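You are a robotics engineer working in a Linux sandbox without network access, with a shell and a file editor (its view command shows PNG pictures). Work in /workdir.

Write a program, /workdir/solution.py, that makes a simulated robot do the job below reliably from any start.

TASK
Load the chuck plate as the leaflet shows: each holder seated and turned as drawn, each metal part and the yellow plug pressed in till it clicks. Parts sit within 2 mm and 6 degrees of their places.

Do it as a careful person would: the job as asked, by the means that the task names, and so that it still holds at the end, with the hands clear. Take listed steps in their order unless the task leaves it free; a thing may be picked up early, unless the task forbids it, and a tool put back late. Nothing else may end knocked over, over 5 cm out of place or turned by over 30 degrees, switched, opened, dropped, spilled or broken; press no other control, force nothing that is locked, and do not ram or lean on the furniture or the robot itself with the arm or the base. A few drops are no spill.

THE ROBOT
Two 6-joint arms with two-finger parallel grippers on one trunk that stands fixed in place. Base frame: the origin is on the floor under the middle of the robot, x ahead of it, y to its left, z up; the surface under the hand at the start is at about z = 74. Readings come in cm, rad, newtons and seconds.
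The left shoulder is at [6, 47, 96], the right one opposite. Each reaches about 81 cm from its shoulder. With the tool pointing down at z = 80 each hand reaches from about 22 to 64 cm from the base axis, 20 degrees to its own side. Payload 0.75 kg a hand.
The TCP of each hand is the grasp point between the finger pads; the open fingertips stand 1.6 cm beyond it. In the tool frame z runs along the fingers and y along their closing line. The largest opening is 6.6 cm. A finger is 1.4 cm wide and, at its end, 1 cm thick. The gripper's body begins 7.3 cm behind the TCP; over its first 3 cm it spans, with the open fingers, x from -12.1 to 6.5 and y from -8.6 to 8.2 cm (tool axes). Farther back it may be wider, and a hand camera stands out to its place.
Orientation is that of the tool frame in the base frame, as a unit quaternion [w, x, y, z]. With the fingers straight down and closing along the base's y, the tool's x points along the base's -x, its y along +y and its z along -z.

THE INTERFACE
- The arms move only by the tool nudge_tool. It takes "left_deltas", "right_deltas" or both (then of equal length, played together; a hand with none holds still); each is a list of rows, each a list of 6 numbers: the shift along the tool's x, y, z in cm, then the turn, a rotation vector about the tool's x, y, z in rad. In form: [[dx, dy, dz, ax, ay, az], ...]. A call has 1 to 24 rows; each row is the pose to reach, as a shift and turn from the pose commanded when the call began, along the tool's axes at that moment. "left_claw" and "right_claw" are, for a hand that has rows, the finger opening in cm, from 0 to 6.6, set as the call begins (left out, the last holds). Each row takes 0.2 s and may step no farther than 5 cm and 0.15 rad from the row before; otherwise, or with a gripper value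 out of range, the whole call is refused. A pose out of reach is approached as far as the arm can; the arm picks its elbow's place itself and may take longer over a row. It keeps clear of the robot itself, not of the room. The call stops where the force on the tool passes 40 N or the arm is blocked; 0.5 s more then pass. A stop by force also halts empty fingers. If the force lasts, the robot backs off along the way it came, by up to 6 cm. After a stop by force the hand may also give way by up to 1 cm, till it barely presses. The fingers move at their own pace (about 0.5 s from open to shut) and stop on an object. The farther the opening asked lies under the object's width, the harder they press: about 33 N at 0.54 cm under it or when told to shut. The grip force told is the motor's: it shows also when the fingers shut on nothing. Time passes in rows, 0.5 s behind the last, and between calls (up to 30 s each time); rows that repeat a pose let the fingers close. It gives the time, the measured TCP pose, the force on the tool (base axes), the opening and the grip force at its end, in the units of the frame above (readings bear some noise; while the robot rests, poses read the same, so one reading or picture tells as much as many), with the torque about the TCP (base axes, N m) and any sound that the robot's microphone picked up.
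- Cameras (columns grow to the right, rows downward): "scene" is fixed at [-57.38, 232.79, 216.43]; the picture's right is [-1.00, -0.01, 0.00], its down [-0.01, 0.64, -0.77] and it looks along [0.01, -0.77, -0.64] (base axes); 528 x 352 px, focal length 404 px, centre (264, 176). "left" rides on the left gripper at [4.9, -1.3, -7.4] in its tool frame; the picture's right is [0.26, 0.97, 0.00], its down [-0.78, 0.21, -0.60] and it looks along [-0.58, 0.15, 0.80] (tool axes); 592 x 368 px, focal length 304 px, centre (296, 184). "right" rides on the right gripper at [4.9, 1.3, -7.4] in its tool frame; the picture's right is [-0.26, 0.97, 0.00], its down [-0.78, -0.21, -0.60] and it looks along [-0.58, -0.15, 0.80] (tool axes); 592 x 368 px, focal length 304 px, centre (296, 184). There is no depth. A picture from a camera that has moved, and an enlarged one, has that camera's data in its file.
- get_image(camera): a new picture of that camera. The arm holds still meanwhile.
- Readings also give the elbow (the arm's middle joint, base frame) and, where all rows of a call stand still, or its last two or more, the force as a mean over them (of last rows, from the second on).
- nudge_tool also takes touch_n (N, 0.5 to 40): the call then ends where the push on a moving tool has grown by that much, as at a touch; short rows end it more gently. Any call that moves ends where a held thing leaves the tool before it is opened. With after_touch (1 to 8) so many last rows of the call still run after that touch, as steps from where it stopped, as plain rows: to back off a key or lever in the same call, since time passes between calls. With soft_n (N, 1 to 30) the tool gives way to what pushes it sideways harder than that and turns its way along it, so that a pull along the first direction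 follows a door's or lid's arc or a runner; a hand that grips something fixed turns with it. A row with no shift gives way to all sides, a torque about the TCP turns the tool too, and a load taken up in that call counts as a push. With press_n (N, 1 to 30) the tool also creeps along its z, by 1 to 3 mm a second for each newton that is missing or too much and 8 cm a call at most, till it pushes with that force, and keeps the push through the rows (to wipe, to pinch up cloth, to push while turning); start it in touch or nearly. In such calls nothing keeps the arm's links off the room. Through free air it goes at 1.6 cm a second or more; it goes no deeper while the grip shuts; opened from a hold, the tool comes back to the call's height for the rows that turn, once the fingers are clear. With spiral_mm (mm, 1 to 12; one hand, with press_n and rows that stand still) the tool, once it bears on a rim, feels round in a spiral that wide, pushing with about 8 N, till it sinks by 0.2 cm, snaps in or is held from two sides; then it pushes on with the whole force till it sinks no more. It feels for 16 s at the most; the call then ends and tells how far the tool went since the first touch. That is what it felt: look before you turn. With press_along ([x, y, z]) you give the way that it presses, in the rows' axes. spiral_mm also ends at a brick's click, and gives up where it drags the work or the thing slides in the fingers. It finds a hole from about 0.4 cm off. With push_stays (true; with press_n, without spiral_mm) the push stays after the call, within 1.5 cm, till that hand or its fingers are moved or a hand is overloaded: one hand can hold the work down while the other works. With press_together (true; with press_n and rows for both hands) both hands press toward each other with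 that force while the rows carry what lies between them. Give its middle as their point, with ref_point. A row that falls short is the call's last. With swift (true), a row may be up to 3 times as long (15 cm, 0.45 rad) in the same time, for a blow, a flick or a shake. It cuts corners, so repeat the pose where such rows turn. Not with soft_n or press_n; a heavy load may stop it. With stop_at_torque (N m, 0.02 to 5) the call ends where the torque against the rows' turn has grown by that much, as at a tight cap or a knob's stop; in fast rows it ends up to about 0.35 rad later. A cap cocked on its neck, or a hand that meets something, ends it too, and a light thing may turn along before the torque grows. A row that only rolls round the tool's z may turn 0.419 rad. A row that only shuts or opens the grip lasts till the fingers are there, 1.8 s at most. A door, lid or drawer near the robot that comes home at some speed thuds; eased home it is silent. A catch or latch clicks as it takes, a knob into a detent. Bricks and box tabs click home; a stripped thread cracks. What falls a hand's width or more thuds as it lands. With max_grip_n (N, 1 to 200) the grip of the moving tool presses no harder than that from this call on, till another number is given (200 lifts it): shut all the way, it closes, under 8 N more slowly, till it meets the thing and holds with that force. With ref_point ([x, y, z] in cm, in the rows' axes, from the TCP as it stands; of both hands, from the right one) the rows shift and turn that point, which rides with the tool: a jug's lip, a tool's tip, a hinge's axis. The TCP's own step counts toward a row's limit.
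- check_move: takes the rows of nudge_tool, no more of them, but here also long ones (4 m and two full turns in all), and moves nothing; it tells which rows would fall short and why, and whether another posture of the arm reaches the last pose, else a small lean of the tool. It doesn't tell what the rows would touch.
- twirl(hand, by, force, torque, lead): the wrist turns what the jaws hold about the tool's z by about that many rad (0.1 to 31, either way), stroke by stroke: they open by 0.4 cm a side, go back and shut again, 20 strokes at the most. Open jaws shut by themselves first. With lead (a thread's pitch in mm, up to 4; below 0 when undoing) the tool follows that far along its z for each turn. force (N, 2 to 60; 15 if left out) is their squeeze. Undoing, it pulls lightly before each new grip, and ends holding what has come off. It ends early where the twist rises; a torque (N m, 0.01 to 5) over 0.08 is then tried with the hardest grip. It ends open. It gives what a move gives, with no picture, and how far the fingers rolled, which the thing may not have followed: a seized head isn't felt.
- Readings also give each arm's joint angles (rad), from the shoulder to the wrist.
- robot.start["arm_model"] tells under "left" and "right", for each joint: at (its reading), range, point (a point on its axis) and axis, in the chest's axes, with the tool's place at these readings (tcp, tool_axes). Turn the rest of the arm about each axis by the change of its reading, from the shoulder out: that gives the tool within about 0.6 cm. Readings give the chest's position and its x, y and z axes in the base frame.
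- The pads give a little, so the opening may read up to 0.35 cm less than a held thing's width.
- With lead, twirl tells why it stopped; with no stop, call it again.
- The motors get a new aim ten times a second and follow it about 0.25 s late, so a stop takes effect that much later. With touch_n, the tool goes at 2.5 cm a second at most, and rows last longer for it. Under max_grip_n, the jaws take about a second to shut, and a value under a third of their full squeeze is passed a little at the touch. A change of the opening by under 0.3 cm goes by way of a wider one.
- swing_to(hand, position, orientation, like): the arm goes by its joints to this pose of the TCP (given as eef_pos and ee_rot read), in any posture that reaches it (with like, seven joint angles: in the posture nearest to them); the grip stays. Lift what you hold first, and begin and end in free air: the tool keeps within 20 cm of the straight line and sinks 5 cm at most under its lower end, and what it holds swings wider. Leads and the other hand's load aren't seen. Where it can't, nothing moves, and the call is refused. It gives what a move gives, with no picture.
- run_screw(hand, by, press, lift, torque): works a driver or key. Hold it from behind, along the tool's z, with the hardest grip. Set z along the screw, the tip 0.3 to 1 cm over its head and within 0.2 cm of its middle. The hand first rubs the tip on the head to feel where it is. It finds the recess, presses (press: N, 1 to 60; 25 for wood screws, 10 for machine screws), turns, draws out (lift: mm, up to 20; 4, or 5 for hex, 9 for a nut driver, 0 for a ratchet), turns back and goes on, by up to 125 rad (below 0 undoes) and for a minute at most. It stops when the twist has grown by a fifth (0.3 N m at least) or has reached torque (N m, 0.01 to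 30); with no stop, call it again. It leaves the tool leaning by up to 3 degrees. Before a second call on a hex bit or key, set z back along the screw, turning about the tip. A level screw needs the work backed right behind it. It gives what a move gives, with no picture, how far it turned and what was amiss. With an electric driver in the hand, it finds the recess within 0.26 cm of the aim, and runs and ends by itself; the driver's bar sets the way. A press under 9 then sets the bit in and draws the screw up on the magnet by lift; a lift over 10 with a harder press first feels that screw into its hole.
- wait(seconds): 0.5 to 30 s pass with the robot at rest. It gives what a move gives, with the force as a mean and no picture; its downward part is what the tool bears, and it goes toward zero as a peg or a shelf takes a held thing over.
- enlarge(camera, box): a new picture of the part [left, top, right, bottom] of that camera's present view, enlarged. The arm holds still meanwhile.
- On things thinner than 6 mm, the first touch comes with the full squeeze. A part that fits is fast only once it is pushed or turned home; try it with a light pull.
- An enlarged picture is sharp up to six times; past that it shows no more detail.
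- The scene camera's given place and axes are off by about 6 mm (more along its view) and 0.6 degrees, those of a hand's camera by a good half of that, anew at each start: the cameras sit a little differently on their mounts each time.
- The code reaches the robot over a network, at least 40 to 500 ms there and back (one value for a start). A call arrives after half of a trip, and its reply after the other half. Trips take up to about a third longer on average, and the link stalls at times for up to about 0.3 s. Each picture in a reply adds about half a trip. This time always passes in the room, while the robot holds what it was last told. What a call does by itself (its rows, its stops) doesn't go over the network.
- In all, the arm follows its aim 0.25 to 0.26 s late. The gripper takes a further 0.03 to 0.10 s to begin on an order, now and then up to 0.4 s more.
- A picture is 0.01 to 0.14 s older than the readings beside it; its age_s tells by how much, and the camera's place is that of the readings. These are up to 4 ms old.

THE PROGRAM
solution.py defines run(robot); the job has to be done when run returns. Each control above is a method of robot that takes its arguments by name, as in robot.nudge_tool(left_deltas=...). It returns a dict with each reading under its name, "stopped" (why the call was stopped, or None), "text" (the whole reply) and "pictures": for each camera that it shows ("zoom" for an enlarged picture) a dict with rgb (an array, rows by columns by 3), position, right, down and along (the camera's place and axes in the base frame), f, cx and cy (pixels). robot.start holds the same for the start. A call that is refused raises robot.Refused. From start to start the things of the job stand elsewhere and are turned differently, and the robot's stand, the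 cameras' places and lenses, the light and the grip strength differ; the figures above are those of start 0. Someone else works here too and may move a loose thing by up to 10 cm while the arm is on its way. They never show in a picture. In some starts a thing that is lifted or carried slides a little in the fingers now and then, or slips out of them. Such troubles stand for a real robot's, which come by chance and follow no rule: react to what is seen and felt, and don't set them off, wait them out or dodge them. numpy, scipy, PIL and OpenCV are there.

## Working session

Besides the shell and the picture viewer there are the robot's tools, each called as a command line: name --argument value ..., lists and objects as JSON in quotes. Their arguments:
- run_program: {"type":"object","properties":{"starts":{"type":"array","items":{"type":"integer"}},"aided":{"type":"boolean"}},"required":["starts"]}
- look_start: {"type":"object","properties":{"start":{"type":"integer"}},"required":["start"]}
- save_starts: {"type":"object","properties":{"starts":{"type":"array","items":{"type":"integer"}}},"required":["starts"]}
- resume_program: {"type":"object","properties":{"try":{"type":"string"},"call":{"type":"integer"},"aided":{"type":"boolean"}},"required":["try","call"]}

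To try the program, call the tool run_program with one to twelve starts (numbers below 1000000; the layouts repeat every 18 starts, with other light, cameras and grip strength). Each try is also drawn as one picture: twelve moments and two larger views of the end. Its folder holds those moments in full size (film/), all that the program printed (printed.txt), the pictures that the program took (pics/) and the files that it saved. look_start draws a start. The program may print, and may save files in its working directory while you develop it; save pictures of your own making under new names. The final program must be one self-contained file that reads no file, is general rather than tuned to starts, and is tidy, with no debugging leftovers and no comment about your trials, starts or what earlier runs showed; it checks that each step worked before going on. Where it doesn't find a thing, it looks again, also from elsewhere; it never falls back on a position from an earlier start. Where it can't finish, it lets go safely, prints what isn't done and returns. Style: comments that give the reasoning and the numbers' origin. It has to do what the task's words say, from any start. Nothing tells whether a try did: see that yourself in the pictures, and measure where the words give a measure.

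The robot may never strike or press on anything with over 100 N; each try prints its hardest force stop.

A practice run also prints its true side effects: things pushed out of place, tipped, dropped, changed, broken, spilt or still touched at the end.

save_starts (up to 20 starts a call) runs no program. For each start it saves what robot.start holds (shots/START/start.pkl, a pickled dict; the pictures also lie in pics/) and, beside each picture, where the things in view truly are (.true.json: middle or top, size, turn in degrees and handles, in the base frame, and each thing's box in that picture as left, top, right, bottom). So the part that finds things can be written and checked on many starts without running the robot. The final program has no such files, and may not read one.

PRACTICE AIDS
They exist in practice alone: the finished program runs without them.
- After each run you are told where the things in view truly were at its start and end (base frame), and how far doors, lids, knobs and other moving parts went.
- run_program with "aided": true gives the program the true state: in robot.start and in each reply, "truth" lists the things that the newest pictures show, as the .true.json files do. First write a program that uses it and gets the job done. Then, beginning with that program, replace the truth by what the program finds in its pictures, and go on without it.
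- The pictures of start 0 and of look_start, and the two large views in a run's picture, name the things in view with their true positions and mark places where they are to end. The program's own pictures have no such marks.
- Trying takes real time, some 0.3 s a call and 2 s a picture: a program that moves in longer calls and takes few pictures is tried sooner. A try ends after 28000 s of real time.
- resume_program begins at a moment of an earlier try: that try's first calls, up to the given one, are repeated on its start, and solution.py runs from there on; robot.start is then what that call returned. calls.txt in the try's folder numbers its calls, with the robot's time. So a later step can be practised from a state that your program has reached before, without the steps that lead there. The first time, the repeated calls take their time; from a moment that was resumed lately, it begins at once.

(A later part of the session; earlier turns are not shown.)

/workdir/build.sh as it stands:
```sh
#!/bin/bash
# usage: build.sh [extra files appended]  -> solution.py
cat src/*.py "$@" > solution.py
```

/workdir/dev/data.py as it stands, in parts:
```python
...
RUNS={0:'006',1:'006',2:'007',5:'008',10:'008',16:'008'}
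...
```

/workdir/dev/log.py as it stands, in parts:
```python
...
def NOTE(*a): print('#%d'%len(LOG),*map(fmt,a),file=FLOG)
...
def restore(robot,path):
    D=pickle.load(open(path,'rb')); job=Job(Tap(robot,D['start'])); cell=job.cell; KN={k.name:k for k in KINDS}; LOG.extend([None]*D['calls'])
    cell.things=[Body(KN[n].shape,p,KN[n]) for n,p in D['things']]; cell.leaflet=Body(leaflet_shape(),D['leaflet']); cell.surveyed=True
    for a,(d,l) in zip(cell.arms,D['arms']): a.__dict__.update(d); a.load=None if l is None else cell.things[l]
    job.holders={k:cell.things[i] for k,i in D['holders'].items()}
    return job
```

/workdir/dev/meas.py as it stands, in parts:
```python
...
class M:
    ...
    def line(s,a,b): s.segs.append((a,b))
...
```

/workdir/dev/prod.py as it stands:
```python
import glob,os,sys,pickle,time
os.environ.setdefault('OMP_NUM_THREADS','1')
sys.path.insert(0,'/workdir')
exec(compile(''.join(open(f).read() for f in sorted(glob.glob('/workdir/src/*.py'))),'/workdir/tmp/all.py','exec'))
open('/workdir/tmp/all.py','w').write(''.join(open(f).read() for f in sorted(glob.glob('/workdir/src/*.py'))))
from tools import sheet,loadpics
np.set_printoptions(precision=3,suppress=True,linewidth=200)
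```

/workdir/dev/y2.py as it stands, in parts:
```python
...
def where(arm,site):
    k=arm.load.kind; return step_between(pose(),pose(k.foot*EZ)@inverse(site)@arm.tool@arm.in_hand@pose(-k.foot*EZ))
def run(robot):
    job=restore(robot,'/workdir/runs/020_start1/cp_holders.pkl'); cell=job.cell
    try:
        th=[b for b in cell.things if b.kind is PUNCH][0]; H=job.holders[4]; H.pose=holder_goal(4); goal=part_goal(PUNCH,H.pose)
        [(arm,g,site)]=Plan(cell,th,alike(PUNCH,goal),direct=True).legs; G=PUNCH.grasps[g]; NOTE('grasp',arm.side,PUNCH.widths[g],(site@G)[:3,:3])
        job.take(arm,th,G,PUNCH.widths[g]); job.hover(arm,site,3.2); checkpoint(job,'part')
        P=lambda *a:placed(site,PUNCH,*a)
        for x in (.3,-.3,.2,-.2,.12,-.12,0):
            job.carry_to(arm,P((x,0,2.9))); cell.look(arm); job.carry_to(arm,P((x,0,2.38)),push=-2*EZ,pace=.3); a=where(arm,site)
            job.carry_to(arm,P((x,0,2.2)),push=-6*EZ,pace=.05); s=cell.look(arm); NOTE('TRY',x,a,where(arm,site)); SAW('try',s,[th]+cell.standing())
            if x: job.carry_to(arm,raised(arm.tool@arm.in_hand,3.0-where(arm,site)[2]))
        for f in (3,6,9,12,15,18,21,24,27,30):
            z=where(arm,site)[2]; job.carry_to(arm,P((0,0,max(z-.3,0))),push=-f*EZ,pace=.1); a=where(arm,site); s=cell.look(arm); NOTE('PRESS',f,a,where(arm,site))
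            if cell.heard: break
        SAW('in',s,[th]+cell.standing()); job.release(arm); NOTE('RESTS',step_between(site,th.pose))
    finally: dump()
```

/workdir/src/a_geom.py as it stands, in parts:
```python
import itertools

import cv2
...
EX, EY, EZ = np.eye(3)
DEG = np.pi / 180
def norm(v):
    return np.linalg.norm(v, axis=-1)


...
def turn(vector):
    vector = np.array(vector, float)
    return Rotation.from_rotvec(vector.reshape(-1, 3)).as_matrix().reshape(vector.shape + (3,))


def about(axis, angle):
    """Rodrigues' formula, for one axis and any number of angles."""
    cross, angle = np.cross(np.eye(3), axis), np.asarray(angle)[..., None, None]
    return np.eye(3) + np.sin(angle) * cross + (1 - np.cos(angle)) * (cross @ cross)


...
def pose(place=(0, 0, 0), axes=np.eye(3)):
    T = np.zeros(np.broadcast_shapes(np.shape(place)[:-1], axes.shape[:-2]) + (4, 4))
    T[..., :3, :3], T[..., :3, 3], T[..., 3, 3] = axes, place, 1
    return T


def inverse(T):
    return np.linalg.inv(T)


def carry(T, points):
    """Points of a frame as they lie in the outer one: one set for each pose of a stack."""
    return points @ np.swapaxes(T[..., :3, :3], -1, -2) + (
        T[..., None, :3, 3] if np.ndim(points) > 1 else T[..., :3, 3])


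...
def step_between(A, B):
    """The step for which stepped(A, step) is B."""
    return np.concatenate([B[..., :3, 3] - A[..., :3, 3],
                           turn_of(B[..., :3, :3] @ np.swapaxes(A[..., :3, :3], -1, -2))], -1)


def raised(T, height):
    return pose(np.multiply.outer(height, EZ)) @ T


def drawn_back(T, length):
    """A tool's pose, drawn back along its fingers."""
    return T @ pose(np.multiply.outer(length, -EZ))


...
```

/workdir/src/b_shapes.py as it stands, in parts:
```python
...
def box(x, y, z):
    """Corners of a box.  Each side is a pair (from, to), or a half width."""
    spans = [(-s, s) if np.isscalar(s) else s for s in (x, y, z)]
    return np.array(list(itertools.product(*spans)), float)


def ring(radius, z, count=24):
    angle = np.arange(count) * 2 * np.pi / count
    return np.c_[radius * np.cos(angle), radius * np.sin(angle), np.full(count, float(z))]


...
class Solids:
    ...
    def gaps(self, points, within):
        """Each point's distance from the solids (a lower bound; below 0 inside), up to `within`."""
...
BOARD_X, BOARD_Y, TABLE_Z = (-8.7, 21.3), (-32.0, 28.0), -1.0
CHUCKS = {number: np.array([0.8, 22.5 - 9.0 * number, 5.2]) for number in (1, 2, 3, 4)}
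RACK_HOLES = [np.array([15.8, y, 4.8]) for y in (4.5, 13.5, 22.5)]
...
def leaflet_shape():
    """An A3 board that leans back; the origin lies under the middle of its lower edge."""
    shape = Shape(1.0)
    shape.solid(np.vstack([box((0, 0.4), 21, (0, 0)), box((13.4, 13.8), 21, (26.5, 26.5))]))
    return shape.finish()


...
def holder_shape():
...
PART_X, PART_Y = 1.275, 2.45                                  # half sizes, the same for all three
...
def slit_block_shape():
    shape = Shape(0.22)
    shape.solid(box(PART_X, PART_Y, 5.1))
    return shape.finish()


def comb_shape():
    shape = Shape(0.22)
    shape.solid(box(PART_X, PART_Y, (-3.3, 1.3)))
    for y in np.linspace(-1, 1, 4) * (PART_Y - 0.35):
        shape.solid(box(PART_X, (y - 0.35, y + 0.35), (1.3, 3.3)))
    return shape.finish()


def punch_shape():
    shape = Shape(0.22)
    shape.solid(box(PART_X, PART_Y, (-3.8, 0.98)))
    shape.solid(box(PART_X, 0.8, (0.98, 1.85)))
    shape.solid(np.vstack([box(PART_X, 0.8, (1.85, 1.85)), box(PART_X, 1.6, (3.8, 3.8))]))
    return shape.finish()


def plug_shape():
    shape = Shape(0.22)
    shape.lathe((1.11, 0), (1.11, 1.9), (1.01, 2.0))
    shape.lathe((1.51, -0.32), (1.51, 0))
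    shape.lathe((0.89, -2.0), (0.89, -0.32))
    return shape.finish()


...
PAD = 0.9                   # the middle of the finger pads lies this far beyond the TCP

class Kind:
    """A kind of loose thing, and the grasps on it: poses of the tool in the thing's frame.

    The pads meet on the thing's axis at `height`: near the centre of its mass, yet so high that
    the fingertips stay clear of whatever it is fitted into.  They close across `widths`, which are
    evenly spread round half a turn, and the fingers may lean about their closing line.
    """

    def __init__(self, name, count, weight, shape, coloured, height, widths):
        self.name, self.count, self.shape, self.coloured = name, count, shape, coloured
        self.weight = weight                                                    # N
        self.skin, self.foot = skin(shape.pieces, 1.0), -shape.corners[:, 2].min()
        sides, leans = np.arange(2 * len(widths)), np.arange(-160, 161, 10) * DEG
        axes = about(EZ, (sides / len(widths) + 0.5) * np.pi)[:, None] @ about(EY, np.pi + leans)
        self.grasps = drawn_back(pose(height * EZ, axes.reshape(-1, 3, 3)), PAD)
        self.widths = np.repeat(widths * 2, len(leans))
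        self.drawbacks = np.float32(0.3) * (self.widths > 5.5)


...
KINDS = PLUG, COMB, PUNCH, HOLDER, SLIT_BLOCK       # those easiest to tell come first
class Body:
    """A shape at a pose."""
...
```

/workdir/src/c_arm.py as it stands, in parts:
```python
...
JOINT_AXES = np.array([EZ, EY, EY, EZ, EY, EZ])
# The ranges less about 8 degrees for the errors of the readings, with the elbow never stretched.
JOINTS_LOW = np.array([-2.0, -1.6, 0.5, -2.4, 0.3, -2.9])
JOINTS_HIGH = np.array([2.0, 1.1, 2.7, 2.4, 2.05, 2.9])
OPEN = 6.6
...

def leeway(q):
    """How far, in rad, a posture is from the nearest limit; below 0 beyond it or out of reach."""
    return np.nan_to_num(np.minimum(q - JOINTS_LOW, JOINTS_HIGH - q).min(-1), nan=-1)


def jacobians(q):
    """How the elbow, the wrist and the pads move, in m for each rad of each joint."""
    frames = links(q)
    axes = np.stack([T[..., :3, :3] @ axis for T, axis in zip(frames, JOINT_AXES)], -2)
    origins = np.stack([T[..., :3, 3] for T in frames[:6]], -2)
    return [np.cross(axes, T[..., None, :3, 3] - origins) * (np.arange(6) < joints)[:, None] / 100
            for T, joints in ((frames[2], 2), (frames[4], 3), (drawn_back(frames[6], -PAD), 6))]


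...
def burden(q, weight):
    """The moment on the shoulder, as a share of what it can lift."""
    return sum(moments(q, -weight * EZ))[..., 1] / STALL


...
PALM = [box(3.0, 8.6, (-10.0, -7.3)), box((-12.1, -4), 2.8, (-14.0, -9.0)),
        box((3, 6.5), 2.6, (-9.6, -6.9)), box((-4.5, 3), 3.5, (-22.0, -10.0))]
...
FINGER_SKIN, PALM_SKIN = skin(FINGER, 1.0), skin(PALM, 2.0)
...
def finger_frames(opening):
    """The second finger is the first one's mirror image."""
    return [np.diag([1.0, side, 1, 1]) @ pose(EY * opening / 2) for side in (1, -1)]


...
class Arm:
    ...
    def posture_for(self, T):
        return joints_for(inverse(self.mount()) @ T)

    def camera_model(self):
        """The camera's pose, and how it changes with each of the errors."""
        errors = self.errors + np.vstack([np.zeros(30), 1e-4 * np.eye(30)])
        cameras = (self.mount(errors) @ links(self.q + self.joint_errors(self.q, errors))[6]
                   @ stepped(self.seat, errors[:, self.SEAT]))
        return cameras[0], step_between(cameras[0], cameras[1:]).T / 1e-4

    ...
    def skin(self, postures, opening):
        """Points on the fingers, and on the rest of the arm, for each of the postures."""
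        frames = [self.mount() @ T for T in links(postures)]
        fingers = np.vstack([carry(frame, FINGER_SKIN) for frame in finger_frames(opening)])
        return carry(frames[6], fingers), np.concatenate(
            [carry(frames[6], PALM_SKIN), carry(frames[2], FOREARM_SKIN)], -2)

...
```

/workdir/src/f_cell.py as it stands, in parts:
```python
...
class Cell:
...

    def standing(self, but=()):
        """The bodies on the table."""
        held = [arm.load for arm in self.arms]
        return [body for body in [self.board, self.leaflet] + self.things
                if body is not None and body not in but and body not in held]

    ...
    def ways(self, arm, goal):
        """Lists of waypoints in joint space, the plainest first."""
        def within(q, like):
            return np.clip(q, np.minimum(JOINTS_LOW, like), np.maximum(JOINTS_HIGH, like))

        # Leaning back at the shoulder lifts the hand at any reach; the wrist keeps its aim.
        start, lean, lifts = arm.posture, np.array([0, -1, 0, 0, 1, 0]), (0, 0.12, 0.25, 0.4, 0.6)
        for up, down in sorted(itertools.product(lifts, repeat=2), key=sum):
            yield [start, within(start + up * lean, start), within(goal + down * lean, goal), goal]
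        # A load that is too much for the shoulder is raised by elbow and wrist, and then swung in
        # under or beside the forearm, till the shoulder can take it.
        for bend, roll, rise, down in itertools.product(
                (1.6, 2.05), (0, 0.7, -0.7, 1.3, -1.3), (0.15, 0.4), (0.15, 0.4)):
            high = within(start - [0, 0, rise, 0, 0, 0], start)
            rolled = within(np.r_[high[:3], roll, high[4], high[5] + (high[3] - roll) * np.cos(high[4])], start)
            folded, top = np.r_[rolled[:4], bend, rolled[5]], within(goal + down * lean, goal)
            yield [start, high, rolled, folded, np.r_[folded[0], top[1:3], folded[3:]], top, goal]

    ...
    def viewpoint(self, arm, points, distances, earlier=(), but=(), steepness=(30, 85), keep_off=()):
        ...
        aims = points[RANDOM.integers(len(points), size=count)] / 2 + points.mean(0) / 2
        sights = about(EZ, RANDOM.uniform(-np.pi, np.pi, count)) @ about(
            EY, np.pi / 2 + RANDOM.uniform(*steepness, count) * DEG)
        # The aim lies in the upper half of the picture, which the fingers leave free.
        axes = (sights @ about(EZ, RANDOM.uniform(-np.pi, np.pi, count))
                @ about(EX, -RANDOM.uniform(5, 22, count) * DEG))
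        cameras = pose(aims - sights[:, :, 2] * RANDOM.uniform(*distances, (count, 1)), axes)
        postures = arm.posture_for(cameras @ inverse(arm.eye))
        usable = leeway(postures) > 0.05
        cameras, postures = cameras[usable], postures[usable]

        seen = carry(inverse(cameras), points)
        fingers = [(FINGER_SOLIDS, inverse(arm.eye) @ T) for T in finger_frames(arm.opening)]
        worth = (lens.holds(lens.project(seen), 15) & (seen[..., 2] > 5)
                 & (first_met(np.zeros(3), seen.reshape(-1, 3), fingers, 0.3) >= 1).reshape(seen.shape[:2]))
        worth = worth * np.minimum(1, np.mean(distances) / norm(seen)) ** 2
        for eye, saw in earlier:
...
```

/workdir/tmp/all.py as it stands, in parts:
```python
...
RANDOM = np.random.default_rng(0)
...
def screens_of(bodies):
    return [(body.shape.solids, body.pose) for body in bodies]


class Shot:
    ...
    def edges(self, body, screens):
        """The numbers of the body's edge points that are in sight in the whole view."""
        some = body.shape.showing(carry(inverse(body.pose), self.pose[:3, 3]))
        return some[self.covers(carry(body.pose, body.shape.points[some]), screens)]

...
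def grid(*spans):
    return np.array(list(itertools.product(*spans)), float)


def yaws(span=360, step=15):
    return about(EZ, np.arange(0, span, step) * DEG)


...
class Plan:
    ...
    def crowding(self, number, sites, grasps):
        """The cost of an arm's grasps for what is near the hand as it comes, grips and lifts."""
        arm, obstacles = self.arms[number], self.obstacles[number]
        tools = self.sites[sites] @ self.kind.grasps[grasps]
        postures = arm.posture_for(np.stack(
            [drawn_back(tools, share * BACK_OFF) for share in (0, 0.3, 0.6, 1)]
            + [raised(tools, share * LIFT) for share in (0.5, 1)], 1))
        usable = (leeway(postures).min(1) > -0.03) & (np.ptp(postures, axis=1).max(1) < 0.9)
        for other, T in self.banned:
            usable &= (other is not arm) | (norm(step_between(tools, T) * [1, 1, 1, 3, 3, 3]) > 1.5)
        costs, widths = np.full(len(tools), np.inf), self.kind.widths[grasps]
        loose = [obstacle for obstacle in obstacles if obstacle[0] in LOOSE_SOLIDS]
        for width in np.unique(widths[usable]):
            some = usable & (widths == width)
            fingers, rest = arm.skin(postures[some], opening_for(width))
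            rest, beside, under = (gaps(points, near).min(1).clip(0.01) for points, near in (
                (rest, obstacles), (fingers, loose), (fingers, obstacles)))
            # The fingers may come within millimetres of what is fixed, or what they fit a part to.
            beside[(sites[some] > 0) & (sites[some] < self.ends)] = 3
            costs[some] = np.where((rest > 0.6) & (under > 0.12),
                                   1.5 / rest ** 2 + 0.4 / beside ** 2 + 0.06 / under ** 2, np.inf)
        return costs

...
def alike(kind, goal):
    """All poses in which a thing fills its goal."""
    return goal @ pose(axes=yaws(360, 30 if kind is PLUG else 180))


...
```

View /workdir/tmp/s.png

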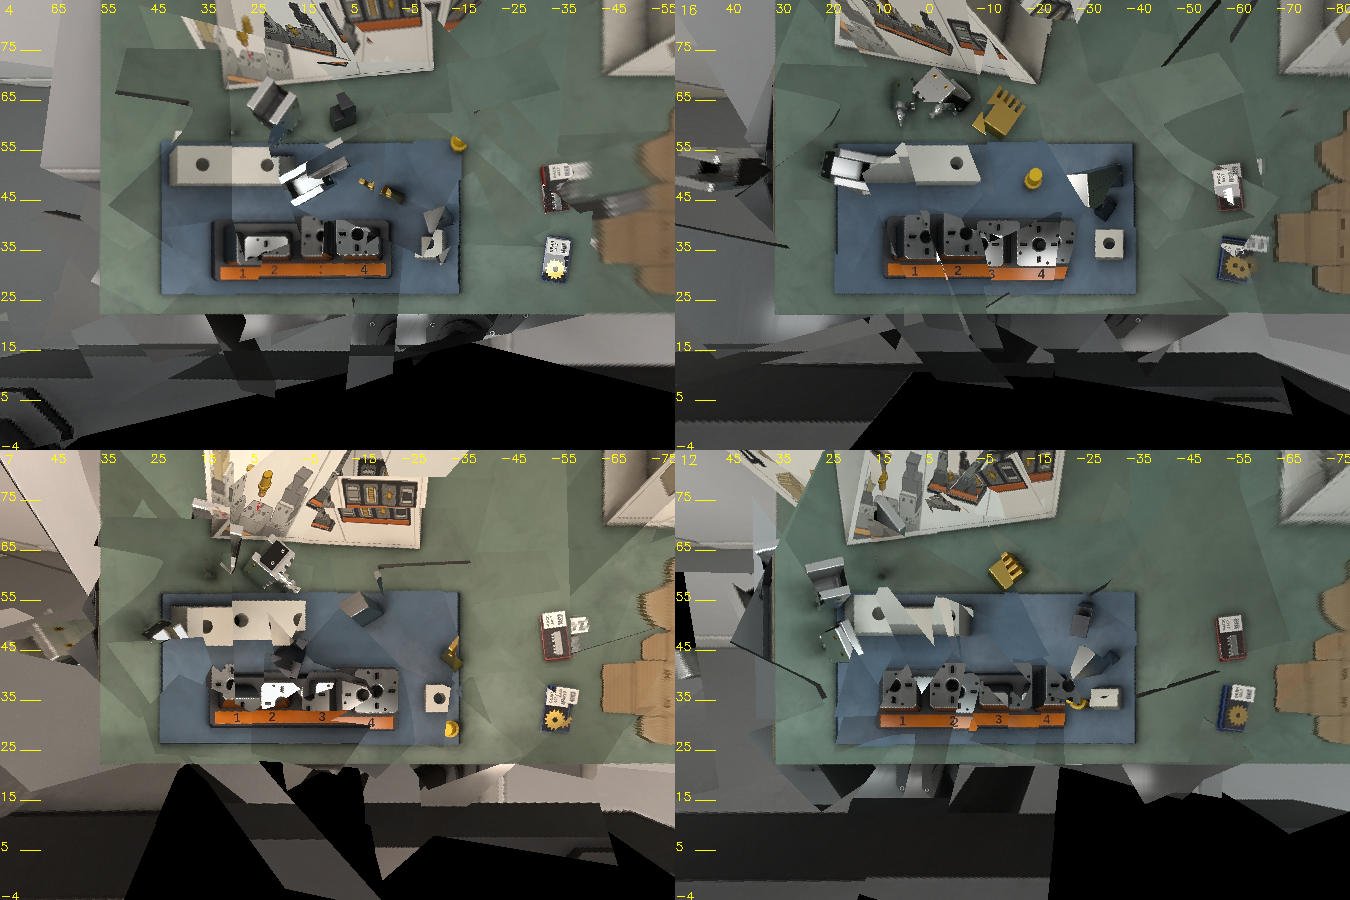

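```bash
cd /workdir; cp src/g_plan.py tmp/g_plan_old.py; python3 - <<'E'
import pickle
s=pickle.load(open('shots/1/start.pkl','rb')); print(s['arm_model']['left']['range'])
E
cat > src/g_plan.py <<'E'


# ----------------------------------------------------------------------------------------------
# Planning.  One grasp has to suit both the place where a thing is taken and that where it is put.
# If none does, because the thing lies on its side or on the other arm's half of the table, it is
# set down on the way and gripped anew.
# ----------------------------------------------------------------------------------------------

BACK_OFF, LIFT = 6.0, 6.0   # the open hand comes and goes along its fingers, a load straight up
LEG = 4.0                   # the cost of one leg; a lean of 40 degrees costs 1
BARRED = 12.0               # the cost of a grasp that has no room at all

Leg = collections.namedtuple('Leg', 'arm grasp width site last')


def opening_for(width):
    return np.minimum(OPEN, width + 2.2)


def stopovers(kind, standing):
    """Poses on the board in which a thing could be set down, and what speaks against each."""
    obstacles, (left, right), (near, far) = screens_of(standing), BOARD_Y, BOARD_X
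    spots = grid(np.arange(near + 3, far - 2, 3), np.arange(left + 3, right - 2, 3), [0])
    spots = spots[gaps(spots[:, None] + np.outer([3.1, 4.5, 7], EZ), obstacles) > 2.9]
    # A holder would topple off its spigot, so it lies down, or goes into the rack or a chuck.
    spins = yaws(360, 30 if kind is PLUG else 20)
    turns = np.vstack([spins @ about(axis, np.pi / 2) for axis in (EX, EY) if kind is not PLUG]
                      + [spins] * (kind is not HOLDER))
    rises = -(kind.shape.corners @ turns[:, 2].T).min(0)
    sites = pose(spots[:, None] + np.outer(rises, EZ), turns).reshape(-1, 4, 4)
    points = carry(sites, kind.skin[::3])
    on_board = ((points[..., :2] > [near, left]) & (points[..., :2] < [far, right])).all((1, 2))
    points[..., 2] = np.maximum(points[..., 2], 1.55)           # the board itself is no obstacle
    sites = sites[on_board & (gaps(points, obstacles, 1.5) >= 1.5)]
    if kind is not HOLDER:
        return sites, np.full(len(sites), 0.5)
    holes = np.vstack([pose(np.array(RACK_HOLES)[:, None] + 0.56 * EZ, spins).reshape(-1, 4, 4)] + [
        pose(top + HOLDER_SEAT * EZ, yaws(360, 90)) for top in CHUCKS.values()])
    holes = holes[gaps(carry(holes, kind.skin), obstacles[1:]) > 1.0]
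    return np.vstack([sites, holes]), np.r_[np.full(len(sites), 0.5), np.zeros(len(holes))]


class Plan:
    """The cheapest way to bring a thing to one of the goals: its `cost`, and its `legs`.

    A table holds the cost of each grasp of each arm at each site: the start, the goals, the
    stopovers.  It begins with reach and lean alone; the slow test for clearance is added to the
    most promising entries until the best way passes through none but tested ones.
    """

    def __init__(self, cell, thing, goals, banned=(), direct=False):
        self.arms, self.thing, self.kind, self.banned = cell.arms, thing, thing.kind, banned
        self.obstacles = [cell.obstacles(arm, [thing], with_other_arm=False) for arm in cell.arms]
        self.sites, self.ends = np.array([thing.pose, *goals]), 1 + len(goals)
        self.risks, self.known = np.zeros(self.ends), {}
        self.grasps, self.widths = self.kind.grasps, self.kind.widths
        self.drawbacks = 0.3 * (self.widths > 5.5)              # the open hand is barely wider
        self.carrier = cell.carrier(thing)
        if self.carrier:
            self.add(inverse(self.carrier.in_hand)[None], [self.carrier.gripped], [0])
        self.solve()
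        if self.cost > 2.5 * LEG and not direct:
            if not self.carrier and self.easiest_start() > 0.75 * LEG:
                for number, face in itertools.product((0, 1), self.kind.faces):
                    self.add(*self.makeshifts(number, *face))
            sites, risks = stopovers(self.kind, cell.standing([thing]))
            self.sites, self.risks = np.vstack([self.sites, sites]), np.r_[self.risks, risks]
            self.solve()

    def add(self, grasps, widths, drawbacks):
        self.grasps = np.vstack([self.grasps, grasps])
        self.widths, self.drawbacks = np.r_[self.widths, widths], np.r_[self.drawbacks, drawbacks]

    def strain(self, arm, tools, taking):
        """The cost of a tool's poses for their lean, and for the arm's limits of reach and strength."""
        postures = arm.posture_for(tools)
        spare, costs = arm.leeway(postures), np.full(len(tools), np.inf)
        postures, weight = postures[spare > 0], self.kind.weight
        excess = burden(postures, weight) - arm.strength
        if taking:                  # what is too heavy can still be taken if the wrist can fold it in
            postures[:, 3:5] = 0.7, JOINTS_HIGH[4]
            costs_of_load = (excess > 0) + 60 * (burden(postures, weight) - arm.strength + 0.03).clip(0)
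        else:
            costs_of_load = 60 * (excess + 0.03).clip(0)
        lean = np.arccos(np.clip(-tools[spare > 0, 2, 2], -1, 1))
        costs[spare > 0] = (lean / (40 * DEG)) ** 2 + 2 * np.exp(-spare[spare > 0] / 0.12) + costs_of_load
        return costs

    def crowding(self, number, tools, widths, at_goal=False, quick=False):
        """The cost of an arm's grasps for what is near the hand as it comes, grips and lifts."""
        arm, obstacles = self.arms[number], self.obstacles[number]
        stations = [tools, drawn_back(tools, 0.5 * BACK_OFF)] + ([] if quick else [
            drawn_back(tools, 0.25 * BACK_OFF), drawn_back(tools, BACK_OFF), raised(tools, LIFT / 2)])
        postures = arm.posture_for(np.stack(stations, 1))
        usable = (arm.leeway(postures).min(1) > -0.05) & (np.ptp(postures, axis=1).max(1) < 0.9)
        for other, T in self.banned:
            usable &= (other is not arm) | (norm(step_between(tools, T) * [1, 1, 1, 3, 3, 3]) > 1.5)
        costs = np.full(len(tools), np.inf)
        loose = [obstacle for obstacle in obstacles if obstacle[0] in LOOSE_SOLIDS]
        for width in np.unique(widths[usable]):
            some = usable & (widths == width)
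            fingers, rest = arm.skin(postures[some], opening_for(width))
            # The fingers may come within millimetres of what is fixed, or what they fit a part to.
            costs[some] = sum(BARRED * np.exp(-gaps(points, near).min(1) / scale) for points, near, scale in (
                (rest, obstacles, 0.55), (fingers, [] if at_goal else loose, 0.28), (fingers, obstacles, 0.11)))
        return costs

    def easiest_start(self):
        least = np.inf
        for column in np.argsort(self.costs[0])[:40]:
            self.test(np.array([0]), np.array([column]))
            least = min(least, self.costs[0, column])
        return least

    def makeshifts(self, number, axis, width, low, high):
        """Grasps for a thing that is hard to get at: anywhere on a pair of faces, and up to 15
        degrees askew.  They are sampled ever more narrowly round the best samples so far.
        """
        arm, thing = self.arms[number], self.thing
        # The pads' place on the faces, the skew, the lean about the closing line, and the side.
        samples, scales = RANDOM.uniform(-1, 1, (6000, 7)), np.array([3, 3, 3, 3, 3, 1, 0])
        for spread in (0.12, 0.08, 0.04, 0.02, 0):
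            places = low + (high - low) * (samples[:, :3] + 1) / 2
            skews = np.insert(15 * DEG * samples[:, 3:5] / norm(samples[:, 3:5]).clip(1)[:, None], 1, 0, 1)
            axes = (turn(np.cross(EY, axis) * np.pi / 2) @ about(EZ, np.pi * (samples[:, 6] > 0))
                    @ about(EY, 1.1 * np.pi * samples[:, 5]) @ turn(skews))
            grasps = drawn_back(pose(places, axes), PAD)
            # Weight that hangs beside the pads' line may swivel the thing.
            arms_length = norm(np.cross(places - thing.kind.centre, axis))
            drawbacks = 1.5 + (norm(skews) / (12 * DEG)) ** 2 + (thing.kind.weight * arms_length / 10) ** 2
            tools = thing.pose @ grasps
            costs = self.strain(arm, tools, True) + drawbacks + 1000 * (tools[:, 2, 2] > 0)
            some = np.argsort(costs)[:250]
            some = some[costs[some] < 1000]
            if not len(some):
                break
            hand = np.vstack([PALM_SKIN] + [carry(T, FINGER_SKIN) for T in finger_frames(opening_for(width))])
            drawbacks[some] += BARRED * np.exp(-gaps(carry(grasps[some], hand), [(thing.shape.solids, pose())]) / 0.12)
            costs = (self.strain(arm, tools[some], True) + drawbacks[some]
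                     + self.crowding(number, tools[some], np.full(len(some), width), quick=True))
            some = some[np.argsort(costs)[:20]]
            samples = np.vstack([samples[some], samples[RANDOM.choice(some, 300)]
                                 + RANDOM.normal(0, spread, (300, 7)) * scales]).clip(-1, 1)
        return grasps[some[:8]], np.full(len(some[:8]), width), drawbacks[some[:8]]

    def test(self, sites, columns):
        """Adds their crowding to entries of the table.  Like poses of the tool are tested once."""
        fresh = ~self.tested[sites, columns] & np.isfinite(self.costs[sites, columns])
        self.tested[sites, columns] = True
        numbers, grasps = np.divmod(columns, len(self.grasps))
        for number, at_goal in itertools.product((0, 1), (False, True)):
            some = fresh & (numbers == number) & (((sites > 0) & (sites < self.ends)) == at_goal)
            tools, widths = self.sites[sites[some]] @ self.grasps[grasps[some]], self.widths[grasps[some]]
            keys = [(number, width, *T.round(2).flat) for T, width in zip(tools, widths)]
            new = list({key: k for k, key in enumerate(keys) if key not in self.known}.values())
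            if new:
                costs = self.crowding(number, tools[new], widths[new], at_goal)
                self.known.update(zip([keys[k] for k in new], np.where(costs < BARRED, costs, np.inf)))
            self.costs[sites[some], columns[some]] += [self.known[key] for key in keys]

    def tabulate(self):
        """A row for each site; the columns are the grasps of one arm, then those of the other."""
        tools, count = self.sites[:, None] @ self.grasps, len(self.grasps)
        # Ruling out at once what would put the palm through the table saves most of the work.
        floor = (self.kind.shape.corners @ self.sites[:, 2, :3].T).min(0) + self.sites[:, 2, 3]
        lowest = (tools[..., 2, :] @ np.c_[np.vstack(PALM), np.ones(8 * len(PALM))].T).min(-1)
        usable = (tools[..., 2, 2] < 0) & (lowest > np.minimum(floor, 0)[:, None] - 0.2)
        if not self.carrier:                    # a makeshift is no grasp to fit a thing with
            usable[1:self.ends, len(self.kind.grasps):] = False
        costs = np.full((2, *usable.shape), np.inf, np.float32)
        for arm, table in zip(self.arms, costs):
            table[0, usable[0]] = self.strain(arm, tools[0, usable[0]], True)
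            table[1:][usable[1:]] = self.strain(arm, tools[1:][usable[1:]], False)
        costs += self.risks[:, None] + self.drawbacks
        self.costs, self.tested = np.hstack(costs), np.zeros((len(self.sites), 2 * count), bool)
        if self.carrier:
            self.costs[0], self.tested[0] = np.inf, True
            self.costs[0, (1 + self.arms.index(self.carrier)) * count - 1] = 0

    def solve(self):
        self.tabulate()
        self.cost, self.legs, rows = np.inf, [], np.arange(len(self.sites))
        for batch in range(40, 2000, 20):
            # The least costs from the start to each site and grasp, and from each to a goal.
            to_site = np.where(rows == 0, 0, np.inf).astype(np.float32)
            from_site = np.where((rows > 0) & (rows < self.ends), 0, np.inf).astype(np.float32)
            for _ in range(4):
                to_grasp = (to_site[:, None] + self.costs).min(0) + LEG
                from_grasp = (from_site[:, None] + self.costs).min(0) + LEG
                to_site = np.minimum(to_site, (to_grasp + self.costs).min(1))
                from_site = np.minimum(from_site, (from_grasp + self.costs).min(1))
            if np.isinf(from_site[0]):
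                return
            site, legs, entries = 0, [], []
            while from_site[site] > 0:
                column = (from_grasp + self.costs[site]).argmin()
                entries.append((site, column))
                site = (from_site + self.costs[:, column]).argmin()
                entries.append((site, column))
                number, k = divmod(column, len(self.grasps))
                legs.append(Leg(self.arms[number], self.grasps[k], self.widths[k], self.sites[site],
                                site < self.ends))
            if all(self.tested[entry] for entry in entries):
                self.cost, self.legs = from_site[0], legs
                return
            through = self.costs + np.minimum(to_site[:, None] + from_grasp, from_site[:, None] + to_grasp)
            through[self.tested] = np.inf
            through[:self.ends] -= LEG              # a flaw at an end rules out most ways at once
            through[tuple(zip(*entries))] -= 100
            self.test(*np.divmod(np.argsort(through, None)[:batch], through.shape[1]))


LOOSE_SOLIDS = [kind.shape.solids for kind in KINDS]

# What the leaflet shows: which part goes into the holder in which chuck, how far that holder is
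# turned, and the chuck for the plug.
LOADING = {1: (SLIT_BLOCK, 0), 2: (COMB, np.pi / 2), 4: (PUNCH, 0)}
PLUG_CHUCK = 3
SLOT_FLOOR, HOLDER_SEAT, PLUG_SEAT = 2.6, 0.6, 0.32     # heights in the holder, and over a chuck


def holder_goal(chuck):
    return pose(CHUCKS[chuck] + HOLDER_SEAT * EZ, about(EZ, LOADING[chuck][1]))


def part_goal(kind, holder_pose):
    return holder_pose @ pose((SLOT_FLOOR + kind.foot) * EZ)


def alike(kind, goal):
    """All poses in which a thing fills its goal."""
    return goal @ pose(axes=yaws(360, 30 if kind is PLUG else 180))
E
python3 - <<'E'
s=open('src/a_geom.py').read()
s=s.replace("import itertools\n","import collections\nimport itertools\n",1)
open('src/a_geom.py','w').write(s)
s=open('src/b_shapes.py').read()
a=s.index('class Kind:'); b=s.index('KINDS = ')
s=s[:a]+'''def faces(axis, width, *spans):
    """A pair of opposite faces, and the box in which the middle between the pads may lie."""
    corners = box(*spans)
    return axis, width, corners.min(0), corners.max(0)


def part_faces(low, high):
    """The pads keep 0.6 cm from the edges."""
    spans = PART_X - 0.6, PART_Y - 0.6, (low + 0.6, high - 0.6)
    return [faces(EX, 2 * PART_X, 0, *spans[1:]), faces(EY, 2 * PART_Y, spans[0], 0, spans[2])]


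class Kind:
    """A kind of loose thing, and the regular grasps on it: poses of the tool in the thing's frame.

    The pads meet on the thing's axis at `height`: near the centre of its mass, yet so high that
    the fingertips stay clear of whatever it is fitted into.  They close across the upright ones of
    its `faces`, and the fingers may lean about their closing line.
    """

    def __init__(self, name, count, shape, coloured, weight, centre, height, faces):
        self.name, self.count, self.shape, self.coloured = name, count, shape, coloured
        self.weight, self.centre, self.faces = weight, centre * EZ, faces      # the weight in N
        self.skin, self.foot = skin(shape.pieces, 1.0), -shape.corners[:, 2].min()
        sides = [(np.arctan2(axis[1], axis[0]) + half * np.pi, width)
                 for axis, width, low, high in faces for half in (0.5, 1.5)
                 if axis[2] == 0 and low[2] <= height <= high[2]]
        (spins, widths), leans = np.transpose(sides), np.arange(-160, 161, 10) * DEG
        axes = about(EZ, spins)[:, None] @ about(EY, np.pi + leans)
        self.grasps = drawn_back(pose(height * EZ, axes.reshape(-1, 3, 3)), PAD)
        self.widths = np.repeat(widths, len(leans))


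HOLDER = Kind('holder', 3, holder_shape(), grey, 3.3, 2.0, 2.2, [
    faces(EX, 4.96, 0, 1.8, (0.7, 4.3)), faces(EY, 5.6, 1.4, 0, (1.8, 3.2)),
    *[faces(EZ, 5.45, (x, x), 2.0, (2.25, 2.25)) for x in (-1.95, 1.95)],       # jaw and feet
    *[faces(axis, 1.58, 0, 0, (-1.6, -1.2)) for axis in ring(1, 0, 8)[:4]]])    # spigot
SLIT_BLOCK = Kind('slit block', 1, slit_block_shape(), grey, 3.4, 0, 0.8, part_faces(-5.1, 5.1))
COMB = Kind('brass comb', 1, comb_shape(), yellow, 6.1, -0.35, 0.6, part_faces(-3.3, 2.6))
PUNCH = Kind('dovetail punch', 1, punch_shape(), black, 5.8, -0.4, 0.1, part_faces(-3.8, 0.98))
PLUG = Kind('plug', 1, plug_shape(), yellow, 0.2, 0, 1.5, [
    faces(axis, 2.22, 0, 0, (1.0, 1.6)) for axis in ring(1, 0, 12)[:6]])
'''+s[b:]
open('src/b_shapes.py','w').write(s)
s=open('src/c_arm.py').read()
a=s.index('def leeway(q):'); b=s.index('def jacobians')
s=s[:a]+s[b:]
s=s.replace('''    def camera_model(self):''','''    def leeway(self, postures):
        """How far, in rad, each posture is from the nearest limit; below 0 beyond it or out of reach."""
        read = postures - self.errors[self.OFFSET]
        return np.nan_to_num(np.minimum(read - JOINTS_LOW, JOINTS_HIGH - read).min(-1), nan=-1)

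    def camera_model(self):''')
s=s.replace('''# The ranges less about 8 degrees for the errors of the readings, with the elbow never stretched.
JOINTS_LOW = np.array([-2.0, -1.6, 0.5, -2.4, 0.3, -2.9])
JOINTS_HIGH = np.array([2.0, 1.1, 2.7, 2.4, 2.05, 2.9])''','''# The ranges less a margin for the commands' lead, with elbow and wrist never quite stretched.
JOINTS_LOW = np.array([-2.0, -1.6, 0.42, -2.4, 0.17, -2.95])
JOINTS_HIGH = np.array([2.0, 1.15, 2.7, 2.4, 2.08, 2.95])''')
open('src/c_arm.py','w').write(s)
s=open('src/f_cell.py').read()
s=s.replace("usable = leeway(postures) > 0.05","usable = (arm.leeway(postures) > 0.1) & (postures[:, 2] > 0.65)")
s=s.replace('''    def standing(self, but=()):''','''    def carrier(self, thing):
        return next((arm for arm in self.arms if arm.load is thing), None)

    def standing(self, but=()):''')
s=s.replace('''            return np.clip(q, np.minimum(JOINTS_LOW, like), np.maximum(JOINTS_HIGH, like))''','''            low, high = arm.errors[arm.OFFSET] + [JOINTS_LOW, JOINTS_HIGH]
            return np.clip(q, np.minimum(low, like), np.maximum(high, like))''')
s=s.replace("folded, top = np.r_[rolled[:4], bend, rolled[5]], within(goal + down * lean, goal)","folded = within(np.r_[rolled[:4], bend, rolled[5]], start)\n            top = within(goal + down * lean, goal)")
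s=s.replace("(1.6, 2.05), (0, 0.7","(1.6, 2.2), (0, 0.7")
open('src/f_cell.py','w').write(s)
E
cat > dev/p1.py <<'E'
exec(open('dev/prod.py').read()); exec(open('dev/data.py').read())
KN={k.name:k for k in KINDS}
def mkcell(k):
    L,X=pickle.load(open(f'/workdir/runs/{RUNS.get(k,"010")}_start{k}/log.pkl','rb'))
    class R: start=X['start']
    cell=Cell(R); F,Lp,P=pickle.load(open(f'tmp/found{k}.pkl','rb'))
    for a,(g,e,s) in zip(cell.arms,X['arms']): a.guess,a.errors,a.spread=g,e,s
    cell.leaflet=Body(leaflet_shape(),Lp); cell.things=[Body(KN[n].shape,p,KN[n]) for n,p in F]; cell.surveyed=True
    return cell
def descr(th,p):
    at=th.pose; out=[]
    for a,G,w,to,last in p.legs:
        l=[np.arccos(-(T@G)[2,2])/DEG for T in (at,to)]; q=[a.posture_for(T@G) for T in (at,to)]; b=[burden(x,th.kind.weight) for x in q]; at=to
        mk='' if (np.abs(th.kind.grasps-G).max((1,2))<1e-6).any() else ' MK%s e%.2f w%.2f'%(drawn_back(G,-PAD)[:3,3].round(1),q[0][2],q[0][4])
        out.append('%s%.1f%s %.0f>%.0f b%.2f>%.2f%s'%(a.side[0],w,mk,*l,*b,'' if last else '@%.0f,%.0f,%.0f%s'%(*to[:3,3],'' if to[2,2]>.9 else 'L')))
    return '%s %.1f [%s]'%(th.kind.name[-4:],p.cost,'; '.join(out))
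if __name__=='__main__':
  for k in map(int,sys.argv[1:]):
    cell=mkcell(k); t=time.time(); H=[b for b in cell.things if b.kind is HOLDER]; C=[1,2,4]; out=[]
    while H:
        PL={(h,c):Plan(cell,h,alike(HOLDER,holder_goal(c)),direct=True) for h in H for c in C}
        perm=min((list(zip(H,p)) for p in itertools.permutations(C)),key=lambda ps:sum(min(PL[x].cost,14) for x in ps))
        h,c=min(perm,key=lambda x:PL[x].cost); out.append(descr(h,Plan(cell,h,alike(HOLDER,holder_goal(c))))); h.pose=holder_goal(c); H.remove(h); C.remove(c)
    for c in (2,4,1):
        kind=LOADING[c][0]; th=[b for b in cell.things if b.kind is kind][0]; g=part_goal(kind,holder_goal(c))
        out.append(descr(th,Plan(cell,th,alike(kind,g)))); th.pose=g
    th=[b for b in cell.things if b.kind is PLUG][0]
    out.append(descr(th,Plan(cell,th,alike(PLUG,pose(CHUCKS[3]+.32*EZ)))))
    print(k,'t%.0f'%(time.time()-t),' '.join(out),flush=True)
E
(timeout 560 python3 dev/p1.py 1 0 2 3 4 5 6 7 8 > tmp/pa.txt 2>&1 &) ; timeout 560 python3 dev/p1.py 9 10 11 12 13 14 15 16 17 > tmp/pb.txt 2>&1; sleep 15; cat tmp/pa.txt tmp/pb.txt
```

```text
[[-3.05433, 3.05433], [-1.81514, 1.22173], [0.0, 0.0], [0.03491, 3.10669], [-3.05433, 3.05433], [-1.8326, 2.19911], [-3.05433, 3.05433]]
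1 t7 lder 4.3 [l5.0 10>10 b0.88>0.74] lder 5.7 [l5.0 29>30 b0.94>0.58] lder 6.6 [l5.0 40>40 b0.94>0.90] comb 14.4 [r4.9 50>50 b0.87>1.04] unch 7.3 [r2.5 10>10 b1.04>0.84] lock 14.8 [r2.5 50>50 b0.86>1.02] plug 6.7 [r2.2 0>0 b0.41>0.75]
0 t47 lder 4.2 [l5.0 0>0 b0.88>0.65] lder 48.8 [l5.5 MK[-2.   2.   2.2] e0.71 w0.98 35>35 b1.00>1.03@12,-17,2L; r5.6 0>0 b0.92>0.81@15,-26,2L; r5.6 50>40 b0.74>0.92] lder 22.6 [l5.6 10>10 b0.54>0.60@6,22,2L; l5.6 40>50 b0.54>0.68@16,22,5; l5.0 30>30 b0.73>0.93] comb 21.7 [r2.5 20>20 b1.07>0.89@9,-29,3; r4.9 50>50 b0.75>1.04] unch 4.1 [r4.9 0>0 b0.81>0.88] lock 31.2 [r4.9 50>40 b0.97>0.77@12,-26,1L; r4.9 20>70 b0.84>0.91@15,-5,5; l2.5 30>30 b0.98>0.56] plug 8.3 [r2.2 1>0 b0.80>0.76]
2 t11 lder 5.0 [r5.6 10>10 b0.89>0.69] lder 5.5 [r5.6 20>20 b0.93>0.90] lder 8.1 [l5.0 40>40 b1.00>0.62] comb 29.0 [r4.9 20>20 b1.11>0.87@12,-23,1L; r4.9 30>60 b0.99>0.96] unch 4.1 [r4.9 1>0 b0.82>0.81] lock 19.0 [r2.5 50>40 b0.46>0.88@18,-26,2L; r2.5 40>50 b0.87>0.96] plug 10.7 [r2.2 20>20 b0.52>0.64]
3 t3 lder 4.4 [l5.0 4>0 b0.91>0.77] lder 4.6 [l5.0 10>10 b0.91>0.88] lder 6.4 [r5.0 20>20 b0.94>0.60] comb 5.9 [r4.9 30>30 b0.46>0.93] unch 5.4 [r4.9 10>10 b0.99>0.70] lock 5.7 [r2.5 30>30 b0.80>0.92] plug 6.5 [r2.2 2>0 b0.58>0.64]
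4 t21 lder 4.4 [l5.0 10>10 b0.87>0.57] lder 4.4 [l5.0 10>10 b0.91>0.61] lder 4.8 [l5.0 20>20 b0.91>0.81] comb 22.9 [l2.5 MK[ 0.  -1.7 -0.4] e0.99 w0.97 55>54 b1.10>0.73@6,25,3; l2.5 0>0 b0.67>0.73] unch 13.3 [l2.5 40>40 b1.15>0.87] lock 20.0 [r2.5 40>50 b0.73>0.93@12,-14,2L; l2.5 40>50 b0.92>0.47] plug 11.4 [r2.2 20>20 b0.71>0.81]
5 t50 lder 4.1 [l5.0 0>0 b0.74>0.78] lder 6.4 [l5.6 30>30 b0.94>0.81] lder 17.4 [r5.0 MK[0.  1.8 4.2] e1.01 w0.94 23>46 b0.93>0.53@1,-14,6; r5.0 0>0 b0.65>0.65] comb 20.5 [r4.9 MK[-0.2  0.   0.1] e0.99 w0.86 29>28 b1.10>0.54@-6,-23,3; r4.9 30>30 b0.60>0.93] unch 4.1 [r4.9 0>0 b0.81>0.73] lock 11.8 [r4.9 40>50 b0.46>0.95] plug 7.5 [r2.2 1>0 b0.79>0.64]
6 t12 lder 4.6 [l5.0 10>10 b0.94>0.73] lder 4.8 [l5.0 20>20 b0.92>0.63] lder 51.9 [l1.6 MK[ 0.   0.  -1.6] e0.74 w0.67 34>35 b1.02>0.52@3,25,2L; l5.6 10>10 b0.72>0.65@6,22,2L; l5.6 50>40 b0.59>0.92] comb 25.2 [r2.5 0>0 b0.71>0.82@-6,-23,3; l4.9 30>30 b1.14>0.79] unch 6.4 [r4.9 40>40 b0.90>0.92] lock 16.5 [r2.5 10>10 b0.90>0.67@-6,-23,5; l4.9 40>40 b0.96>0.53] plug 11.1 [r2.2 20>20 b0.73>0.79]
7 t27 lder 4.1 [l5.0 0>0 b0.76>0.77] lder 6.4 [l5.6 30>30 b0.94>0.80] lder 33.5 [l5.5 MK[2.  1.9 2.2] e0.80 w0.75 30>30 b1.00>0.66@3,25,3L; l5.0 30>60 b0.82>0.75@16,22,5; l5.0 20>20 b0.80>0.96@1,-4,6; r5.0 0>0 b0.78>0.66] comb 6.2 [r4.9 39>40 b0.83>0.91] unch 14.7 [r4.9 1>0 b1.08>0.74] lock 6.6 [r2.5 30>30 b0.90>0.94] plug 6.6 [r2.2 0>0 b0.35>0.65]
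8 t23 lder 4.3 [l5.0 1>0 b0.87>0.78] lder 4.9 [r5.0 20>20 b0.93>0.62] lder 13.3 [r5.6 50>50 b1.01>0.78] comb 10.2 [r4.9 20>20 b0.99>0.97] unch 4.2 [r4.9 1>0 b0.82>0.75] lock 6.4 [r2.5 30>30 b0.66>0.94] plug 10.9 [r2.2 10>10 b0.80>0.67]
9 t7 lder 4.1 [l5.0 0>0 b0.80>0.70] lder 4.7 [l5.0 10>10 b0.94>0.80] lder 10.4 [l5.0 40>40 b0.98>0.96] comb 9.8 [r4.9 29>60 b0.77>0.96] unch 4.2 [r4.9 1>0 b0.90>0.81] lock 12.7 [r2.5 40>50 b1.03>0.95] plug 8.1 [r2.2 0>0 b0.47>0.70]
10 t70 lder 4.9 [l5.0 10>10 b0.92>0.89] lder 5.6 [r5.6 20>20 b0.94>0.82] lder 16.0 [r5.6 34>10 b0.98>0.63] comb 44.5 [r4.9 MK[-0.6  0.  -0.1] e0.98 w0.69 36>36 b1.13>1.06@15,-11,1L; r4.9 30>60 b1.02>0.87] unch 4.3 [r4.9 1>0 b0.48>0.74] lock 5.5 [r2.5 30>30 b0.85>0.90] plug 9.1 [r2.2 1>0 b0.47>0.63]
11 t39 lder 4.2 [l5.0 0>0 b0.86>0.78] lder 6.6 [r5.0 40>40 b0.94>0.78] lder 21.4 [r5.0 MK[0.  1.3 1.4] e1.12 w1.06 8>7 b0.89>0.80@18,-26,3L; r5.0 60>30 b0.80>0.69@1,-4,6; r5.0 0>0 b0.77>0.90] comb 19.2 [r4.9 10>10 b1.08>0.95@18,-26,1L; r4.9 40>50 b0.94>0.89] unch 4.1 [r4.9 0>0 b0.74>0.73] lock 6.5 [r2.5 40>40 b0.69>0.90] plug 6.9 [r2.2 0>0 b0.76>0.64]
12 t6 lder 4.2 [l5.0 0>0 b0.74>0.79] lder 4.5 [l5.0 10>10 b0.84>0.90] lder 15.9 [l5.6 30>30 b0.94>0.95@1,-4,6; r5.0 0>0 b0.77>0.65] comb inf [] unch 4.5 [r4.9 1>0 b0.93>0.73] lock 5.4 [r2.5 29>30 b0.71>0.92] plug 10.7 [r2.2 18>20 b0.43>0.58]
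13 t3 lder 4.3 [l5.0 1>0 b0.81>0.85] lder 7.5 [r5.0 30>30 b0.99>0.54] lder 9.1 [l5.6 8>40 b0.91>0.86] comb 4.3 [r4.9 9>10 b0.62>0.90] unch 4.5 [r4.9 10>10 b0.44>0.70] lock 4.4 [r2.5 10>10 b0.84>0.91] plug 6.5 [r2.2 0>0 b0.63>0.58]
14 t19 lder 4.3 [l5.0 10>10 b0.88>0.75] lder 4.4 [r5.0 10>10 b0.90>0.62] lder 31.6 [l5.5 MK[1.9 2.  2.2] e0.71 w0.76 42>41 b1.02>0.62@3,25,3L; l5.0 30>60 b0.83>0.75@16,22,5; l5.0 10>10 b0.84>0.89] comb 43.8 [r4.9 30>30 b1.15>0.96@12,-8,1L; r4.9 20>70 b1.05>0.87] unch 4.5 [r2.5 11>10 b0.91>0.75] lock 5.7 [r2.5 30>30 b0.65>0.92] plug 6.7 [r2.2 2>0 b0.74>0.63]
15 t5 lder 4.1 [r5.0 0>0 b0.59>0.71] lder 4.1 [l5.0 0>0 b0.80>0.72] lder 8.2 [r5.0 30>30 b1.02>0.91] comb 10.8 [r4.9 30>30 b0.90>1.00] unch 5.2 [r4.9 0>0 b0.95>0.80] lock 18.2 [r2.5 50>40 b0.47>0.86@18,-26,2L; r2.5 40>50 b0.88>0.95] plug 7.0 [r2.2 2>0 b0.60>0.69]
16 t23 lder 4.3 [l5.0 0>0 b0.88>0.86] lder inf [] lder 29.9 [r5.5 MK[-2.  -1.8  2.2] e0.87 w0.48 42>42 b1.01>0.73@18,-17,2L; r5.6 0>0 b0.82>0.74@12,-20,2L; r5.6 40>50 b0.80>0.77] comb 37.2 [r4.9 MK[-0.7  0.  -1.1] e0.88 w0.88 23>23 b1.13>0.91@15,-20,1L; r4.9 0>0 b0.90>0.90@15,-20,1L; r4.9 30>60 b0.93>0.81] unch 4.4 [r2.5 11>10 b0.69>0.64] lock 4.4 [r2.5 10>10 b0.69>0.92] plug 6.6 [r2.2 1>0 b0.67>0.59]
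17 t50 lder 4.2 [l5.0 1>0 b0.80>0.79] lder 5.1 [l5.0 20>20 b0.95>0.88] lder 19.2 [r5.5 MK[-2.   1.8  2.2] e0.78 w1.25 6>6 b0.95>0.61@9,-26,3L; r5.0 40>50 b0.60>0.58] comb 10.1 [r2.5 20>20 b1.00>0.99] unch 4.4 [r2.5 10>10 b0.48>0.71] lock 6.2 [r2.5 30>30 b0.76>0.93] plug 8.2 [r2.2 1>0 b0.80>0.64]
```

```bash
cd /workdir; python3 - <<'E'
s=open('src/g_plan.py').read()
a=s.index("        if taking:    "); b=s.index("        lean = np.arccos")
s=s[:a]+'''        # What is too heavy for the shoulder can still be moved if the wrist can fold it in.
        postures[:, 3:5] = 0.7, JOINTS_HIGH[4]
        costs_of_load = (np.clip(1 + excess / 0.04, 0, 1) + 10 * excess.clip(0)
                         + 60 * (burden(postures, weight) - arm.strength + 0.02).clip(0))
'''+s[b:]
s=s.replace("def strain(self, arm, tools, taking):","def strain(self, arm, tools):").replace("self.strain(arm, tools, True)","self.strain(arm, tools)").replace("self.strain(arm, tools[some], True)","self.strain(arm, tools[some])")
s=s.replace('''            table[0, usable[0]] = self.strain(arm, tools[0, usable[0]], True)
            table[1:][usable[1:]] = self.strain(arm, tools[1:][usable[1:]], False)
''','''            table[usable] = self.strain(arm, tools[usable])
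''')
open('src/g_plan.py','w').write(s)
s=open('dev/y2.py').read()
s=s.replace("[(arm,g,site)]=Plan(cell,th,alike(PUNCH,goal),direct=True).legs; G=PUNCH.grasps[g]; NOTE('grasp',arm.side,PUNCH.widths[g],","[(arm,G,w,site,_)]=Plan(cell,th,alike(PUNCH,goal),direct=True).legs; NOTE('grasp',arm.side,w,").replace("G,PUNCH.widths[g])","G,w)")
open('dev/y2.py','w').write(s)
E
./build.sh dev/log.py dev/y2.py; python3 - <<'E'
import os; os.chdir('/workdir/tmp')
exec(open('/workdir/solution.py').read())
class R: Refused=None
job=restore(R,'/workdir/runs/020_start1/cp_holders.pkl'); cell=job.cell
th=[b for b in cell.things if b.kind is PUNCH][0]; p=Plan(cell,th,alike(PUNCH,part_goal(PUNCH,holder_goal(4)))); print(p.cost)
for a,G,w,site,_ in p.legs:
    for T in (th.pose@G,site@G): q=a.posture_for(T); print(a.side,w,q,burden(q,5.8),T[:3,2])
E
```

```text
7.977297
right 2.55 [ 0.83  0.93  0.96 -0.17  1.18 -1.95] 1.042755246887867 [ 0.17 -0.05 -0.98]
right 2.55 [0.84 0.45 1.54 0.14 1.02 2.36] 0.8356091359944589 [ 0.    0.17 -0.98]
```

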